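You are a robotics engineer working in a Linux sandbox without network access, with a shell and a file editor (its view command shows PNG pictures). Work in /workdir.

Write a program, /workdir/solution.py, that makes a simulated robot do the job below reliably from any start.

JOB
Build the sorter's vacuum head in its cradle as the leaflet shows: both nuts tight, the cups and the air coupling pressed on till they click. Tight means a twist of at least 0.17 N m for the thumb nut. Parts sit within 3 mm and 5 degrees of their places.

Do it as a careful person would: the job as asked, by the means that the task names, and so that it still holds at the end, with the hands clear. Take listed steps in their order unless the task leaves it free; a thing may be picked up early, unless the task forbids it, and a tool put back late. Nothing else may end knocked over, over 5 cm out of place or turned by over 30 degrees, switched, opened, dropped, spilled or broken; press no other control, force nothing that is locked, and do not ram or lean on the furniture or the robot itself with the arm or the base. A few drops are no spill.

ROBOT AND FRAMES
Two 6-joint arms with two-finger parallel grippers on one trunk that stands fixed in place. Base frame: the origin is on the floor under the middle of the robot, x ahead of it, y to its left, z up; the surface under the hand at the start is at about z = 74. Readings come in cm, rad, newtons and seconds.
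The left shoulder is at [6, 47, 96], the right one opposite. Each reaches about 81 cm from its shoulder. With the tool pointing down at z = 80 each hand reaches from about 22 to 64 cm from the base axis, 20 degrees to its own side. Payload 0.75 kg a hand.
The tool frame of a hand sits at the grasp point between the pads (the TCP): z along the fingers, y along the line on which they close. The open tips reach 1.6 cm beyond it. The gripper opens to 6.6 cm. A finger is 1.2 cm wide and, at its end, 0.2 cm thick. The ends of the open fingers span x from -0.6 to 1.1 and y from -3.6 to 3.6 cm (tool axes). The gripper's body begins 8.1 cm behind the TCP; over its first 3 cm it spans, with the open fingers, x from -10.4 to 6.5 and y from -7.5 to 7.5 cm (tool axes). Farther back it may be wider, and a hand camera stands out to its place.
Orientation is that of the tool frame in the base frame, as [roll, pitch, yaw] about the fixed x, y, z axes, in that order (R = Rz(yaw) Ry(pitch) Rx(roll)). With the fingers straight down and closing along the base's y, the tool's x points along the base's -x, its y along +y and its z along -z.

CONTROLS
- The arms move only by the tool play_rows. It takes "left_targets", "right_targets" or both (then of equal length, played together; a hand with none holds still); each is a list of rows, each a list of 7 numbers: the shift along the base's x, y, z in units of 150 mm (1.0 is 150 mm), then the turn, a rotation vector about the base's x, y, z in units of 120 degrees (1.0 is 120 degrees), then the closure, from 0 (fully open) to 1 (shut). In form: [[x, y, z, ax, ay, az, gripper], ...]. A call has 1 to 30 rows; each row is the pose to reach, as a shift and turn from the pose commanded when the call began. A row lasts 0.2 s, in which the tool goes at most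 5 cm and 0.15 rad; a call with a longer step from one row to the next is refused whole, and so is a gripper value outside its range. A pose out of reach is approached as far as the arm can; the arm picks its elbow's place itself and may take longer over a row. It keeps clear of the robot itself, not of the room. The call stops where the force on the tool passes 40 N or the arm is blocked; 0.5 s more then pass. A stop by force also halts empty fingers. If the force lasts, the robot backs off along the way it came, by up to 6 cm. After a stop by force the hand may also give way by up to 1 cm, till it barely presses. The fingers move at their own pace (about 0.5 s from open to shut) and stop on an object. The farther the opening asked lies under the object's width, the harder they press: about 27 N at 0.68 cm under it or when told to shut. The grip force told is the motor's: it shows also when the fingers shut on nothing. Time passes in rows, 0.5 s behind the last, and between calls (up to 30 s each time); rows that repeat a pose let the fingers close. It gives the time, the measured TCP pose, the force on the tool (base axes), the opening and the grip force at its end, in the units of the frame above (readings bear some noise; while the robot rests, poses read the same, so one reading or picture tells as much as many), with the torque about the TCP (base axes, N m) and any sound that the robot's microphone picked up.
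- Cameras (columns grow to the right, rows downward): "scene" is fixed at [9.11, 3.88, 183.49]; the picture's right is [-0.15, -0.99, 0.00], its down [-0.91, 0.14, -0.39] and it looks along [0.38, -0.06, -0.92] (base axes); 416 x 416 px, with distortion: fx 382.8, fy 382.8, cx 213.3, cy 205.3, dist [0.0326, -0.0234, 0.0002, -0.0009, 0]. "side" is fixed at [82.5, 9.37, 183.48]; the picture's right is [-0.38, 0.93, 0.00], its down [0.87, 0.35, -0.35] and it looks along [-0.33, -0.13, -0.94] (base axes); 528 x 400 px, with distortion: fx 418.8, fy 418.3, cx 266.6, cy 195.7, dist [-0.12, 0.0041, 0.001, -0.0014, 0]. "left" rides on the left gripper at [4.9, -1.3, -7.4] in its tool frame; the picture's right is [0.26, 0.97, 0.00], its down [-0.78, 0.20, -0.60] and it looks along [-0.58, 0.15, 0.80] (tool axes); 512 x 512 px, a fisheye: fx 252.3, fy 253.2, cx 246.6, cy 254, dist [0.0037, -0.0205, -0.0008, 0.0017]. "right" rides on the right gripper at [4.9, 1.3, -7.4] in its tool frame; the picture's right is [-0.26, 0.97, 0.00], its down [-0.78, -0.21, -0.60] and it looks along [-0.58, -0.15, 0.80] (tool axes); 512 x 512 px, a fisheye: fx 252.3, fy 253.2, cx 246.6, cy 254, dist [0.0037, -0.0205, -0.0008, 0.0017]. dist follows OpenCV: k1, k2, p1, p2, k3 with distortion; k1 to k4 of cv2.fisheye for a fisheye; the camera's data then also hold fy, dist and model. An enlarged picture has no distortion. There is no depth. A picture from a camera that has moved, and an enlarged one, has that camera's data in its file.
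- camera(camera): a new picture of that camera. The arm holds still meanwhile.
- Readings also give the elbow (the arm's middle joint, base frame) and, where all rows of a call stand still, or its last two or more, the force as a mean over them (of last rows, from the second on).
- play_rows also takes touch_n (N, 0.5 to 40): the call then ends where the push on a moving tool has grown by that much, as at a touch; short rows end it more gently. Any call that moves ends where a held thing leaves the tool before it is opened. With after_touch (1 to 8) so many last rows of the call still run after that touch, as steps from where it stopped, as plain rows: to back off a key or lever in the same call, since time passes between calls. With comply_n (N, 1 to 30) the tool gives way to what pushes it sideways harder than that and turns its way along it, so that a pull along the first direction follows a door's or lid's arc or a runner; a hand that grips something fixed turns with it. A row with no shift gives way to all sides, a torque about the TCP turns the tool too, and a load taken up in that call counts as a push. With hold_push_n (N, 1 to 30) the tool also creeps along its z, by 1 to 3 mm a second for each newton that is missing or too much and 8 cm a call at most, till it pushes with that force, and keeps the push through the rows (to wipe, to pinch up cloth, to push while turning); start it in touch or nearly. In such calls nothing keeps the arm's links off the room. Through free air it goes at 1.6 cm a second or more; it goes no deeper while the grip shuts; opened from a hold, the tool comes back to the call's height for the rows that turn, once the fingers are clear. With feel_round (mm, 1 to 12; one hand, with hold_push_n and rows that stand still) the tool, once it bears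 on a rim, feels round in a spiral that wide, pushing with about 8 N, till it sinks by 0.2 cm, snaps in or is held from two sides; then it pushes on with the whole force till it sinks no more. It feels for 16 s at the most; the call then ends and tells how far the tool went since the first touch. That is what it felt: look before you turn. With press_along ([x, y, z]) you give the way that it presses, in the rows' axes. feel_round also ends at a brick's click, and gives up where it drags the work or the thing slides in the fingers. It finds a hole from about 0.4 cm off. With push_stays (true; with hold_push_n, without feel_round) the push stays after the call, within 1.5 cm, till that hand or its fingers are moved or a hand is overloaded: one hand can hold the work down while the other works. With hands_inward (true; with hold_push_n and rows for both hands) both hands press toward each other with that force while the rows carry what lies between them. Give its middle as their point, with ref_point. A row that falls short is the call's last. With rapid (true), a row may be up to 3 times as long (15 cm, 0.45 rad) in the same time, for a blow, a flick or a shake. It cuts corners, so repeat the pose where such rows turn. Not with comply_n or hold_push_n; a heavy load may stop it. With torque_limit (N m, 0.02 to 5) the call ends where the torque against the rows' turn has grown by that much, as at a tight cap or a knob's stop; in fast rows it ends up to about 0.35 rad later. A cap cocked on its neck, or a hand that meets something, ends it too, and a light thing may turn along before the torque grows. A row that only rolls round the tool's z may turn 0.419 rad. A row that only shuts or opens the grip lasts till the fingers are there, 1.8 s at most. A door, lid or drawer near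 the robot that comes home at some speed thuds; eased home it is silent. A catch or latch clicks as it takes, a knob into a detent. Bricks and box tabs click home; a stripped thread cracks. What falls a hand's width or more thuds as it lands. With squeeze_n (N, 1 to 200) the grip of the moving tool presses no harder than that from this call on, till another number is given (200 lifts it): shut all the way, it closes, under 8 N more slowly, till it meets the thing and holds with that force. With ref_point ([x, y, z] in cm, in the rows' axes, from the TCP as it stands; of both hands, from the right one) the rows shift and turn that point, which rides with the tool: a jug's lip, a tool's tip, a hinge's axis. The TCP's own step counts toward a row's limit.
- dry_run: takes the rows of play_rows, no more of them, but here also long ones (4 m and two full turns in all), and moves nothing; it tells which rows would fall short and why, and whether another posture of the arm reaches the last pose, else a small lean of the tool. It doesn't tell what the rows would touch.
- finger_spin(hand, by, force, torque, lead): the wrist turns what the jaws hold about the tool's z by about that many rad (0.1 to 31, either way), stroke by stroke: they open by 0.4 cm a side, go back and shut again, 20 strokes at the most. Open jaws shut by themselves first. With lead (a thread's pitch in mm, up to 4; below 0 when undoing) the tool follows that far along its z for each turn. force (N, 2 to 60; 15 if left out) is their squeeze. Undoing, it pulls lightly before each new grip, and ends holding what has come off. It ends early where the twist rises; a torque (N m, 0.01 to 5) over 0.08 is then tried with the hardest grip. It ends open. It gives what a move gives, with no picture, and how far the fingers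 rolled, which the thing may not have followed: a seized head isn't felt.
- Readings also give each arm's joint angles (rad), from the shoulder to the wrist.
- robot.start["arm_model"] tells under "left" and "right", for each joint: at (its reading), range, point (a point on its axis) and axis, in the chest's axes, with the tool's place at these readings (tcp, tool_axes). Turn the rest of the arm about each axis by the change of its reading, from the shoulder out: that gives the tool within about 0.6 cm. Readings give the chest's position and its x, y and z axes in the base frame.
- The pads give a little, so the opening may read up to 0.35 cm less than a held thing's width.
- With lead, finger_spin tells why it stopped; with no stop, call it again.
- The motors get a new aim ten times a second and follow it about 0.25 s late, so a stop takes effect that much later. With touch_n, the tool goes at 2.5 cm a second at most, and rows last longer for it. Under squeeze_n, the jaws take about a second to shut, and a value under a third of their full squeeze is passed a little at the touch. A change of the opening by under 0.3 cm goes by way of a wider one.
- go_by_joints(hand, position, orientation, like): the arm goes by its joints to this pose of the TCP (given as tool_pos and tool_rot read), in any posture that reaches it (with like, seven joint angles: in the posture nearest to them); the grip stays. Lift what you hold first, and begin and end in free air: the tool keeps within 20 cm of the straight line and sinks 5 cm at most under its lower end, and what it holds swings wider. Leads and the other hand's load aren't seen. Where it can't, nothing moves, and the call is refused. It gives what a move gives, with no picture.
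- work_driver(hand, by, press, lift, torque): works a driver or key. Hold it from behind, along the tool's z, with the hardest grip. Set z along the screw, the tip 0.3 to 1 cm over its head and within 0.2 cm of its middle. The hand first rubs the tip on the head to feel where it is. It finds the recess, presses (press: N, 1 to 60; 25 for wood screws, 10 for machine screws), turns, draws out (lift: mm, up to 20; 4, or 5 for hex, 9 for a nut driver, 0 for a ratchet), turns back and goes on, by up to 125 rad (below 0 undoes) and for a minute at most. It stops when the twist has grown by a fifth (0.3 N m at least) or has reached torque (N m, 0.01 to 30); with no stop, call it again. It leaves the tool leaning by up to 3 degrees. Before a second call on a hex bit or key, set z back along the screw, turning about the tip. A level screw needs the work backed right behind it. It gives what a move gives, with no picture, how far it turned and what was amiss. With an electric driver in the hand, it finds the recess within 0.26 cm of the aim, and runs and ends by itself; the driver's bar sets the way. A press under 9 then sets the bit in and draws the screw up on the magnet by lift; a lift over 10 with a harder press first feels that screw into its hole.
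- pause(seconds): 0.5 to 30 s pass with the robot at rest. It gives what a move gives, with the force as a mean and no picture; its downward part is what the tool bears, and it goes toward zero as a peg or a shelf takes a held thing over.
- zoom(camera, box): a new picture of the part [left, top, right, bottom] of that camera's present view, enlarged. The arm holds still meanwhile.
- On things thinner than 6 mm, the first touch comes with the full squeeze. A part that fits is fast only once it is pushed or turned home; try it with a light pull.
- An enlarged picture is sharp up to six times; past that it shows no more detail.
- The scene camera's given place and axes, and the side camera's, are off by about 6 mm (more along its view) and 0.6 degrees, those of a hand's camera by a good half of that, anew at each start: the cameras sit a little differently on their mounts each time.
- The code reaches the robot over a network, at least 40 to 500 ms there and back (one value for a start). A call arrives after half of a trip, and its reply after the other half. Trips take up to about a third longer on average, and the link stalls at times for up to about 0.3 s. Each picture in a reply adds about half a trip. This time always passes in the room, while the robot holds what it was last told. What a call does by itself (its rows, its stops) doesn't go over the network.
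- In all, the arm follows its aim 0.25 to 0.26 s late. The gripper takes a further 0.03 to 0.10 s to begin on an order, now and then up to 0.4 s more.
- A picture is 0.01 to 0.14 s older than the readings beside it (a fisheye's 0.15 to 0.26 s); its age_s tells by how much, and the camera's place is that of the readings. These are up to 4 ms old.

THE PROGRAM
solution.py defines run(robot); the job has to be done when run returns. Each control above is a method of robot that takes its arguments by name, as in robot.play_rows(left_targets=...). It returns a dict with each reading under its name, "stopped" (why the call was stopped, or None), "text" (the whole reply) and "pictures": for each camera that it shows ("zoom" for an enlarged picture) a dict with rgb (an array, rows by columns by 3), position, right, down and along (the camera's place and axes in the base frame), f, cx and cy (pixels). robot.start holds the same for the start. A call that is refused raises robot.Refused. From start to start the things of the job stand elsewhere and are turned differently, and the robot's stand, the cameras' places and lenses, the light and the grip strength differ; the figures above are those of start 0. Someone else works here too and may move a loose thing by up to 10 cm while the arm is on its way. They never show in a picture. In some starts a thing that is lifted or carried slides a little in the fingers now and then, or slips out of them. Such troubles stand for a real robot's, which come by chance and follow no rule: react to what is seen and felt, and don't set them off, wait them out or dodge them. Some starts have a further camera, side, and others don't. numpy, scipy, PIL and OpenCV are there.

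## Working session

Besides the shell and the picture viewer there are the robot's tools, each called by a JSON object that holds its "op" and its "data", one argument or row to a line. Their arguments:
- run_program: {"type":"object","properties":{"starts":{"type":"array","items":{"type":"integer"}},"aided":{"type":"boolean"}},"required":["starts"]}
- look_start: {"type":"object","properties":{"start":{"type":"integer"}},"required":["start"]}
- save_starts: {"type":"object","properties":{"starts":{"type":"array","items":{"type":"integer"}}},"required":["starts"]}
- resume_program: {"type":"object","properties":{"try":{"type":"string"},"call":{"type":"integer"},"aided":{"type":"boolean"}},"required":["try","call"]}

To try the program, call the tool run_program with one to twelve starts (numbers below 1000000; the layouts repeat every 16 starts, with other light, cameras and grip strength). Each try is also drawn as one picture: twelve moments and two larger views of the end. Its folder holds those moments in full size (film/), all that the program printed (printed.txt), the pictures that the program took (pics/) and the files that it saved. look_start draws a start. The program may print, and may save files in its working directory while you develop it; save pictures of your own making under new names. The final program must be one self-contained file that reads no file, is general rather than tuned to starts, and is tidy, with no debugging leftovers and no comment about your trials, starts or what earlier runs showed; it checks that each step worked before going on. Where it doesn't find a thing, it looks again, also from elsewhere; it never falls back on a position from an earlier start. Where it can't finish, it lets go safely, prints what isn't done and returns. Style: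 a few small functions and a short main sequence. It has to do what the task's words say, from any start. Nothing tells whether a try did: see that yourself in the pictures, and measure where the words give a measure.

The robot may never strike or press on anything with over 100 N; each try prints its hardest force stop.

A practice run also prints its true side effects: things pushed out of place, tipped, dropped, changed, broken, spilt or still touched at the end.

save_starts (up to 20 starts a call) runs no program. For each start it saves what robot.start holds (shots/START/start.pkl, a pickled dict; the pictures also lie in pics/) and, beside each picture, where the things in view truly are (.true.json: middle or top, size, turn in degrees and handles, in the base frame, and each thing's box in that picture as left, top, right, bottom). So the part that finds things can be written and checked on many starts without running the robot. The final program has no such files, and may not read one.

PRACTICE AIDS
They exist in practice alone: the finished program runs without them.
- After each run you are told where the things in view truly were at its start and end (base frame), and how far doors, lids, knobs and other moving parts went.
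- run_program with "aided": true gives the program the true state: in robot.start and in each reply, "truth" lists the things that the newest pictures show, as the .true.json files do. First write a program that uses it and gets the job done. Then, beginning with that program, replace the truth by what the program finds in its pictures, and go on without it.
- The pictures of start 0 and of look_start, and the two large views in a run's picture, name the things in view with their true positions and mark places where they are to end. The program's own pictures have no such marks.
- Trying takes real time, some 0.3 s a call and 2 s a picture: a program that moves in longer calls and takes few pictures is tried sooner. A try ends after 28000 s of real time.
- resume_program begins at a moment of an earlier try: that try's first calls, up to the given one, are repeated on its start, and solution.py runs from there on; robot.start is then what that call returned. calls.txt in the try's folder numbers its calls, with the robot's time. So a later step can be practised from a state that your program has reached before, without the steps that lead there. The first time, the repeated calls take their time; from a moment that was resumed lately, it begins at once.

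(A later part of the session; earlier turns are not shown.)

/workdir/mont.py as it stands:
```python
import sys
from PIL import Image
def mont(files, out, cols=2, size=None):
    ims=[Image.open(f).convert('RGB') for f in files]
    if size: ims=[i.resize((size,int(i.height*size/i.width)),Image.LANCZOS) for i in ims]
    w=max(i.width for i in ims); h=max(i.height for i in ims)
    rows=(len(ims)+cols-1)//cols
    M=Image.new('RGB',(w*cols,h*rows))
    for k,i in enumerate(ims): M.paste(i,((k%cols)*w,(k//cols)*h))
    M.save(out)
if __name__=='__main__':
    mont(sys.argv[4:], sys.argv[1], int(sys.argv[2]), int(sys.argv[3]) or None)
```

View /workdir/pics/a.png

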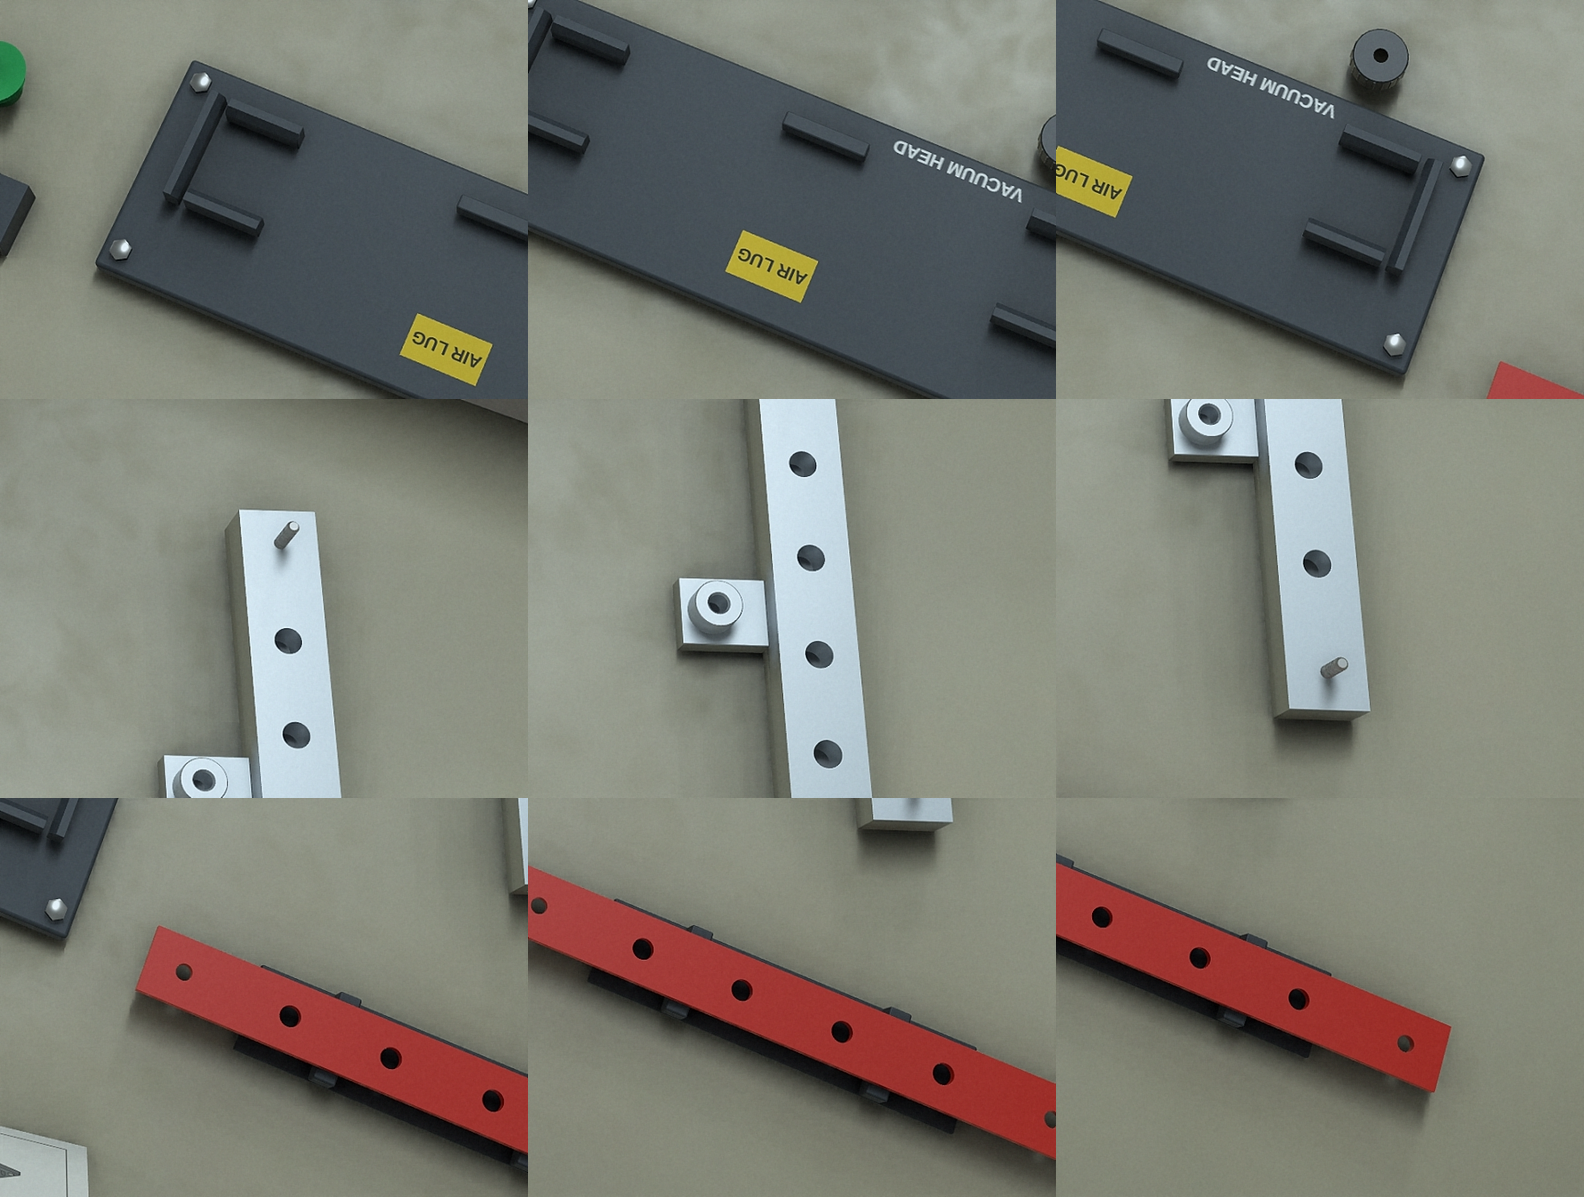

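```bash
cd /workdir; cat > kin.py <<'EOF'
import numpy as np
from scipy.spatial.transform import Rotation

SIDE = {'left': 1, 'right': -1}
UPPER, OFFSET, FORE, HAND = 30.0, 5.955, 30.0, 19.975


def turn(v):
    return Rotation.from_rotvec(v).as_matrix()


def rotvec(R):
    return Rotation.from_matrix(R).as_rotvec()


def ry(a):
    c, s = np.cos(a), np.sin(a)
    return np.array([[c, 0, s], [0, 1, 0], [-s, 0, c]])


def rz(a):
    c, s = np.cos(a), np.sin(a)
    return np.array([[c, -s, 0], [s, c, 0], [0, 0, 1]])


def frame(p=(0, 0, 0), R=np.eye(3)):
    T = np.eye(4)
    T[:3, :3], T[:3, 3] = R, p
    return T

inv = np.linalg.inv

def shoulder(hand):
    return np.array([6.0, 47.0 * SIDE[hand], 96.0])


def chain(hand, q):
    """Tool frame, and a point and the axis of each joint."""
    R1 = rz(q[0]); R2 = R1 @ ry(q[1]); R3 = R2 @ ry(q[2]); R4 = R3 @ rz(q[3]); R5 = R4 @ ry(q[4]); R6 = R5 @ rz(q[5])
    s = shoulder(hand); e = s + R2 @ [OFFSET, 0, UPPER]; w = e + R3[:, 2] * FORE
    return frame(w + R6[:, 2] * HAND, R6), np.array([s, s, e, w, w, w]), np.array([R1[:, 2], R2[:, 1], R3[:, 1], R4[:, 2], R5[:, 1], R6[:, 2]])

def fk(hand, q):
    return chain(hand, q)[0]

def jac(hand, q):
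    T, p, a = chain(hand, q)
    return np.vstack([np.cross(a, T[:3, 3] - p).T, a.T])

def ik(hand, T, near=None):
    w = T[:3, 3] - T[:3, 2] * HAND - shoulder(hand)
    r, d, L = np.hypot(w[0], w[1]), np.linalg.norm(w), np.hypot(UPPER, OFFSET)
    bend = np.arccos(np.clip((d * d - L * L - FORE ** 2) / (2 * L * FORE), -1, 1))
    tip = np.arctan2(r, w[2]) - np.arctan2(FORE * np.sin(bend), L + FORE * np.cos(bend))
    o = np.arctan2(OFFSET, UPPER)
    q = np.array([np.arctan2(w[1], w[0]), tip - o, bend + o, 0, 0, 0])
    M = (rz(q[0]) @ ry(q[1] + q[2])).T @ T[:3, :3]
    q[3:] = np.arctan2(M[1, 2], M[0, 2]), np.arccos(np.clip(M[2, 2], -1, 1)), np.arctan2(M[2, 1], -M[2, 0])
    return q

def joints(hand, r):
    q = np.array(r[hand + '_joint angles'])[[0, 1, 3, 4, 5, 6]]
    return q * (np.array([-1, 1, 1, -1, 1, -1]) if hand == 'left' else 1)

def tool(hand, r):
    return frame(r[hand + '_tool_pos'], Rotation.from_euler('xyz', r[hand + '_tool_rot']).as_matrix())

def lean(az, tilt, roll=0):
    return rz(np.radians(az)) @ ry(np.pi - np.radians(tilt)) @ rz(np.radians(roll))
EOF
cat > c1.py <<'EOF'
import pickle
from kin import *
np.set_printoptions(precision=3,suppress=True,linewidth=150)
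L=pickle.load(open('runs/005_start0/log.pkl','rb'))+pickle.load(open('runs/004_start0/log.pkl','rb'))
for l in L[8::2]:
    r=l['read']; h=l['cam'] if l['cam'] in SIDE else 'left'
    T=tool(h,r); q=joints(h,r); F=fk(h,q); c=l['pic']
    s=''
    if l['cam'] in SIDE:
        C=frame(c['position'],np.array([c['right'],c['down'],c['along']]).T); M=inv(T)@C; s=(M[:3,3],rotvec(M[:3,:3]))
    print(h,T[:3,3]-F[:3,3],rotvec(T[:3,:3]@F[:3,:3].T),*s)
EOF
python3 c1.py
cat > bot.py <<'EOF'
import pickle, time
np.set_printoptions(precision=3,suppress=True,linewidth=170)
class Bot:
    def __init__(s,robot):
        s.r=robot; s.last=robot.start; s.grip={'left':0,'right':0}; s.log=[]; s.moves=[]
        s.cmd={h:joints(h,s.last) for h in SIDE}
    def q(s,h): return joints(h,s.last)
    def rows(s,h,qs,**kw):
        T0=fk(h,s.cmd[h]); rows=[]
        for q in qs:
            T=fk(h,q); rows.append(list((T[:3,3]-T0[:3,3])/15)+list(rotvec(T[:3,:3]@T0[:3,:3].T)/np.radians(120))+[s.grip[h]])
        r=s.r.play_rows(**{h+'_targets':rows},**kw); s.last=r; s.cmd[h]=np.array(qs[-1])
        if r['stopped']: print('STOP',r['stopped'])
        s.moves.append(dict(h=h,cmd=s.cmd[h].copy(),read={k:v for k,v in r.items() if k not in('pictures','truth')}))
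        return r
    def toq(s,h,q,**kw):
        q0=s.cmd[h]; qs=[q0+(q-q0)*t for t in np.linspace(0,1,200)]; out=[]; T0=fk(h,q0)
        for a in qs:
            T=fk(h,a)
            if np.linalg.norm(T[:3,3]-T0[:3,3])>3 or np.linalg.norm(rotvec(T[:3,:3]@T0[:3,:3].T))>.11: out.append(a); T0=T
        out.append(q)
        for i in range(0,len(out),20): r=s.rows(h,out[i:i+20],**kw)
        return r
    def to(s,h,p,R,**kw): return s.toq(h,ik(h,frame(p,R)),**kw)
    def setgrip(s,h,g,**kw):
        s.grip[h]=g; return s.rows(h,[s.cmd[h]],**kw)
    def pic(s,cam,box=None,tag=''):
        r=s.r.zoom(camera=cam,box=box) if box is not None else s.r.camera(camera=cam)
        p=r['pictures']['zoom' if box is not None else cam]
        s.log.append(dict(tag=tag,cam=cam,box=box,pic=p,cmd=dict(s.cmd),read={k:v for k,v in s.last.items() if k not in('pictures','text')},truth=r.get('truth')))
        return p
    def save(s):
        pickle.dump(s.log,open('log.pkl','wb')); pickle.dump(s.moves,open('moves.pkl','wb'))
EOF
cat > e3.py <<'EOF'
def run(robot):
    b=Bot(robot)
    b.to('left',[40,45,92],lean(0,0))
    for h in SIDE:
        if h=='right': b.to('right',[33,-45,88],lean(0,0))
        else: b.to('left',[33,52,88],lean(0,0))
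        for w in (6.6,4,2,0.7):
            b.setgrip(h,1-w/6.6); print(b.last[h+'_width'])
            b.pic(h,tag='fingers'); b.pic(h,[130,130,380,380],tag='fingers')
        b.setgrip(h,0)
    h='right'
    b.to(h,[57,-4,86],lean(40,30))
    q0=b.cmd[h].copy()
    st=np.array([.002,.002,.003,.005,.004,.006])
    for js in ([0,2,4],[1,3,5]):
        for k in list(range(1,9))+list(range(7,-9,-1))+list(range(-7,5)):
            q=q0.copy(); q[js]+=st[js]*k; b.rows(h,[q])
        b.rows(h,[q0])
    b.save()
EOF
cat kin.py bot.py e3.py > solution.py
```

```text
left [-0.004 -0.011 -0.006] [ 0.    -0.002  0.002]
right [-0.028  0.003  0.003] [-0.001 -0.     0.001] [ 4.87   1.234 -7.418] [-0.447 -0.581  1.759]
right [ 0.016 -0.017 -0.046] [-0.001  0.     0.001] [ 4.964  1.259 -7.421] [-0.447 -0.581  1.759]
right [ 0.044 -0.027  0.03 ] [ 0.001 -0.001 -0.001] [ 4.95   1.236 -7.409] [-0.448 -0.581  1.755]
right [-0.032  0.048 -0.014] [-0.     0.001 -0.001] [ 4.935  1.228 -7.434] [-0.448 -0.581  1.759]
left [ 0.033  0.033 -0.001] [-0.001  0.001  0.003] [ 4.926 -1.252 -7.324] [-0.543 -0.42   1.263]
left [ 0.003 -0.027  0.001] [0. 0. 0.] [ 4.942 -1.275 -7.269] [-0.542 -0.419  1.264]
left [ 0.008 -0.011 -0.007] [-0.001  0.     0.001] [ 4.929 -1.289 -7.341] [-0.543 -0.418  1.263]
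left [ 0.005  0.022 -0.029] [-0.001 -0.     0.002] [ 4.83  -1.294 -7.26 ] [-0.545 -0.417  1.259]
left [-0.013 -0.02   0.07 ] [-0.    -0.002 -0.001] [ 4.902 -1.287 -7.33 ] [-0.544 -0.418  1.263]
left [-0.019  0.018  0.032] [-0.    -0.002  0.   ] [ 4.901 -1.29  -7.339] [-0.543 -0.417  1.263]
right [-0.006 -0.039 -0.001] [ 0.001  0.    -0.001] [ 4.864  1.286 -7.43 ] [-0.447 -0.582  1.758]
right [0.008 0.049 0.075] [ 0.002 -0.002 -0.002] [ 4.908  1.235 -7.427] [-0.448 -0.58   1.758]
left [ 0.009 -0.049  0.056] [-0.001 -0.002  0.001]
right [-0.021 -0.003  0.003] [-0.002  0.001  0.   ] [ 4.832  1.327 -7.404] [-0.448 -0.583  1.758]
left [0.021 0.001 0.012] [-0.001 -0.001  0.   ]
right [0.001 0.016 0.013] [-0.001  0.     0.   ] [ 4.792  1.317 -7.439] [-0.449 -0.584  1.758]
left [-0.016  0.019  0.039] [ 0.001 -0.001 -0.002] [ 4.828 -1.296 -7.311] [-0.546 -0.422  1.262]
```

{"op": "run_program", "data": {
  "starts": [0,5]
}}

```text
start 0: the program ran to its end; ended at 94 s after 104 calls; force stops 0; side effects: none; picture: runs/006_start0/film.png
truly, at the start (base frame, cm): manifold block middle [41.1, 28.8, 76.4], turned -159.0 degrees; brass stem middle [63.0, -23.0, 77.3], turned -90.0 degrees; brass stem middle [63.0, -27.5, 77.3], turned -90.0 degrees; brass stem middle [63.0, -32.0, 77.3], turned -90.0 degrees; brass stem middle [63.0, -36.5, 77.3], turned -90.0 degrees; keeper plate middle [63.0, 33.0, 75.8], turned -90.0 degrees; suction cup middle [48.9, -31.8, 75.3], turned -180.0 degrees; suction cup middle [42.6, -8.8, 75.3], turned -57.0 degrees; suction cup middle [68.4, -46.1, 75.3], turned 12.0 degrees; suction cup middle [57.4, -23.7, 75.3], turned 107.0 degrees; thumb nut middle [72.1, -34.2, 75.1], turned 6.0 degrees; thumb nut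 middle [50.8, 10.0, 75.1], turned 170.0 degrees; air coupling middle [43.0, -30.0, 76.1], turned 42.0 degrees
truly, at the end (base frame, cm): manifold block middle [41.1, 28.8, 76.4], turned -159.0 degrees; brass stem middle [63.0, -23.0, 77.3], turned -90.0 degrees; brass stem middle [63.0, -27.5, 77.3], turned -90.0 degrees; brass stem middle [63.0, -32.0, 77.3], turned -90.0 degrees; brass stem middle [63.0, -36.5, 77.3], turned -90.0 degrees; keeper plate middle [63.0, 33.0, 75.8], turned -90.0 degrees; suction cup middle [48.9, -31.8, 75.3], turned -180.0 degrees; suction cup middle [42.6, -8.8, 75.3], turned -57.0 degrees; suction cup middle [68.4, -46.1, 75.3], turned 12.0 degrees; suction cup middle [57.4, -23.7, 75.3], turned 107.0 degrees; thumb nut middle [72.1, -34.2, 75.1], turned 6.0 degrees; thumb nut middle [50.8, 10.0, 75.1], turned 170.0 degrees; air coupling middle [43.0, -30.0, 76.1], turned 42.0 degrees; leaflet middle [84.3, 0.7, 87.3], turned -81.0 degrees
6.6
4.0
1.99
0.6
6.6
4.0
1.99
0.6

start 5: the program ran to its end; ended at 81 s after 104 calls; force stops 0; side effects: none; picture: runs/006_start5/film.png
truly, at the start (base frame, cm): manifold block middle [41.5, 30.0, 76.4], turned 61.0 degrees; brass stem middle [63.0, -23.0, 77.3], turned -90.0 degrees; brass stem middle [63.0, -27.5, 77.3], turned -90.0 degrees; brass stem middle [63.0, -32.0, 77.3], turned -90.0 degrees; brass stem middle [63.0, -36.5, 77.3], turned -90.0 degrees; keeper plate middle [63.0, 33.0, 75.8], turned -90.0 degrees; suction cup middle [48.1, -19.4, 75.3], turned -18.0 degrees; suction cup middle [41.7, -45.2, 75.3], turned -107.0 degrees; suction cup middle [40.8, -10.7, 75.3], turned 96.0 degrees; suction cup middle [49.7, -33.8, 75.3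], turned -75.0 degrees; thumb nut middle [46.1, -40.0, 75.1], turned -41.0 degrees; thumb nut middle [46.1, -13.1, 75.1], turned 159.0 degrees; air coupling middle [55.4, -43.4, 76.1], turned 148.0 degrees
truly, at the end (base frame, cm): manifold block middle [41.5, 30.0, 76.4], turned 61.0 degrees; brass stem middle [63.0, -23.0, 77.3], turned -90.0 degrees; brass stem middle [63.0, -27.5, 77.3], turned -90.0 degrees; brass stem middle [63.0, -32.0, 77.3], turned -90.0 degrees; brass stem middle [63.0, -36.5, 77.3], turned -90.0 degrees; keeper plate middle [63.0, 33.0, 75.8], turned -90.0 degrees; suction cup middle [48.1, -19.4, 75.3], turned -18.0 degrees; suction cup middle [41.7, -45.2, 75.3], turned -107.0 degrees; suction cup middle [40.8, -10.7, 75.3], turned 96.0 degrees; suction cup middle [49.7, -33.8, 75.3], turned -75.0 degrees; thumb nut middle [46.1, -40.0, 75.1], turned -41.0 degrees; thumb nut middle [46.1, -13.1, 75.1], turned 159.0 degrees; air coupling middle [55.4, -43.4, 76.1], turned 148.0 degrees; leaflet middle [84.4, -0.6, 87.3], turned -88.0 degrees
6.59
4.0
1.98
0.61
6.59
4.0
1.98
0.61
```

```bash
cd /workdir; ls runs; cat > c2.py <<'EOF'
import pickle,sys,glob
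from kin import *
from PIL import Image, ImageDraw
np.set_printoptions(precision=4,suppress=True,linewidth=170)
im=Image.new('RGB',(1800,900),'white'); d=ImageDraw.Draw(im)
for n,R in enumerate(sorted(glob.glob('runs/*'))[-2:]):
    M=pickle.load(open(R+'/moves.pkl','rb'))[-74:]
    c=np.array([m['cmd'] for m in M]); q=np.array([joints('right',m['read']) for m in M])
    tau=np.array([jac('right',qq).T@np.r_[np.array(m['read']['right_wrist_force'])/100,m['read']['right_moment']] for qq,m in zip(q,M)])
    q0=c[-1]
    for j in range(6):
        for ser,col,sc in ((c[:,j]-q0[j],'gray',1),(q[:,j]-q0[j],'red',1)):
            s=[.016,.016,.024,.04,.032,.048][j]
            d.line([(j*300+i*4,n*450+225-v/s*120) for i,v in enumerate(ser)],fill=col)
        A=np.c_[c[:,j]-q[:,j],np.ones(len(c))]; k=np.linalg.lstsq(A,tau[:,j],rcond=None)[0]
        e=c[:,j]-q[:,j]
        print(R,j,'err range',e.min().round(4),e.max().round(4),'kp',k,'res',(tau[:,j]-A@k).std().round(3),'tau',tau[:,j].min().round(2),tau[:,j].max().round(2))
im.save('pics/a.png')
EOF
python3 c2.py
```

```text
001_start0
003_start6
004_start0
005_start0
006_start0
006_start5
runs/006_start0 0 err range -0.0021 0.0069 kp [-12.8747   0.094 ] res 0.333 tau -0.78 0.72
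runs/006_start0 1 err range -0.0312 -0.0002 kp [-37.9548  -0.3379] res 0.743 tau -1.5 2.13
runs/006_start0 2 err range -0.0261 -0.0021 kp [11.9409  0.3415] res 1.301 tau -2.66 2.77
runs/006_start0 3 err range -0.0189 -0.0019 kp [-2.8392 -0.0219] res 0.087 tau -0.19 0.2
runs/006_start0 4 err range -0.0007 0.0193 kp [-102.168     1.0494] res 0.814 tau -2.14 2.02
runs/006_start0 5 err range 0.0017 0.0197 kp [-4.2728  0.0423] res 0.035 tau -0.08 0.1
runs/006_start5 0 err range -0.0021 0.0079 kp [-59.4991   0.2   ] res 0.366 tau -0.83 1.49
runs/006_start5 1 err range -0.0272 0.0058 kp [-23.4774   0.0965] res 0.917 tau -1.45 1.99
runs/006_start5 2 err range -0.0331 -0.0141 kp [-32.7519  -0.1655] res 1.637 tau -2.99 3.48
runs/006_start5 3 err range -0.0199 -0.0049 kp [-2.065  -0.0259] res 0.099 tau -0.31 0.3
runs/006_start5 4 err range -0.0007 0.0233 kp [-157.6708    1.9867] res 0.794 tau -2.24 2.36
runs/006_start5 5 err range 0.0037 0.0207 kp [-4.7787  0.0462] res 0.036 tau -0.07 0.08
```

View /workdir/pics/a.png

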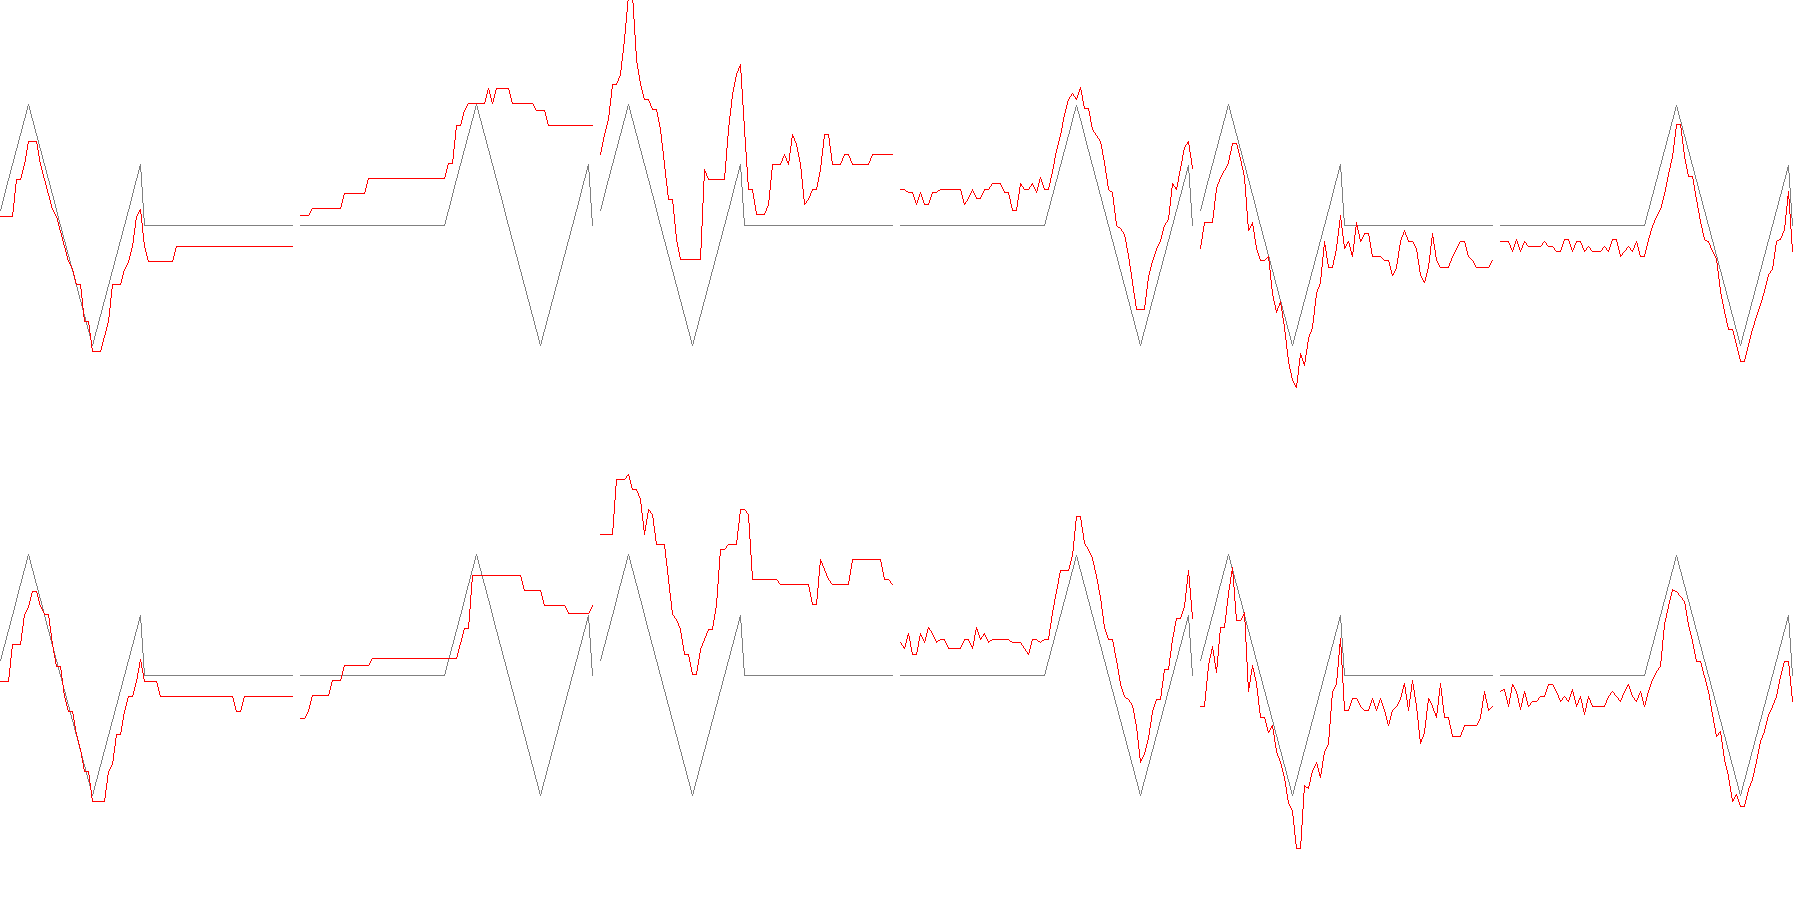

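```bash
cd /workdir; cat > c2.py <<'EOF'
import pickle,sys,glob
from kin import *
from PIL import Image, ImageDraw
np.set_printoptions(precision=3,suppress=True,linewidth=170)
im=Image.new('RGB',(1800,700),'white'); d=ImageDraw.Draw(im)
for n,R in enumerate(sorted(glob.glob('runs/006*'))[-2:]):
    M=pickle.load(open(R+'/moves.pkl','rb'))[-74:]
    Z=rz(np.radians(-40))
    T0=fk('right',M[-1]['cmd'])
    f=lambda T: np.r_[Z@(T[:3,3]-T0[:3,3]),Z@rotvec(T[:3,:3]@T0[:3,:3].T)*20]
    c=np.array([f(fk('right',m['cmd'])) for m in M]); q=np.array([f(tool('right',m['read'])) for m in M])
    for j in range(6):
        for ser,col in ((c[:,j],'gray'),(q[:,j],'red'),(q[:,j]-c[:,j],'blue')):
            d.line([(j*300+i*4,n*350+175-v*100) for i,v in enumerate(ser)],fill=col)
    print((q-c).mean(0),(q-c).std(0))
    print([m['read']['clock'] for m in M[:6]])
im.save('pics/a.png')
EOF
python3 c2.py; R=runs/006_start0/pics; ls $R | grep png | tr '\n' ' '; python3 mont.py pics/b.png 4 0 $(ls $R/*png | tail -8)
```

```text
[-0.261 -0.044 -1.059  0.13   0.26   0.048] [0.112 0.127 0.54  0.064 0.168 0.067]
[27.6, 28.5, 29.4, 30.3, 31.1, 32.0]
[-0.373 -0.033 -1.043  0.146  0.297  0.044] [0.123 0.134 0.535 0.058 0.18  0.067]
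[23.7, 24.5, 25.3, 26.0, 26.8, 27.6]
000_left.png 000_right.png 000_scene.png 000_side.png 005_left.png 006_zoom.png 008_left.png 009_zoom.png 011_left.png 012_zoom.png 015_left.png 016_zoom.png 020_right.png 021_zoom.png 024_right.png 025_zoom.png 027_right.png 028_zoom.png 030_right.png 031_zoom.png 
```

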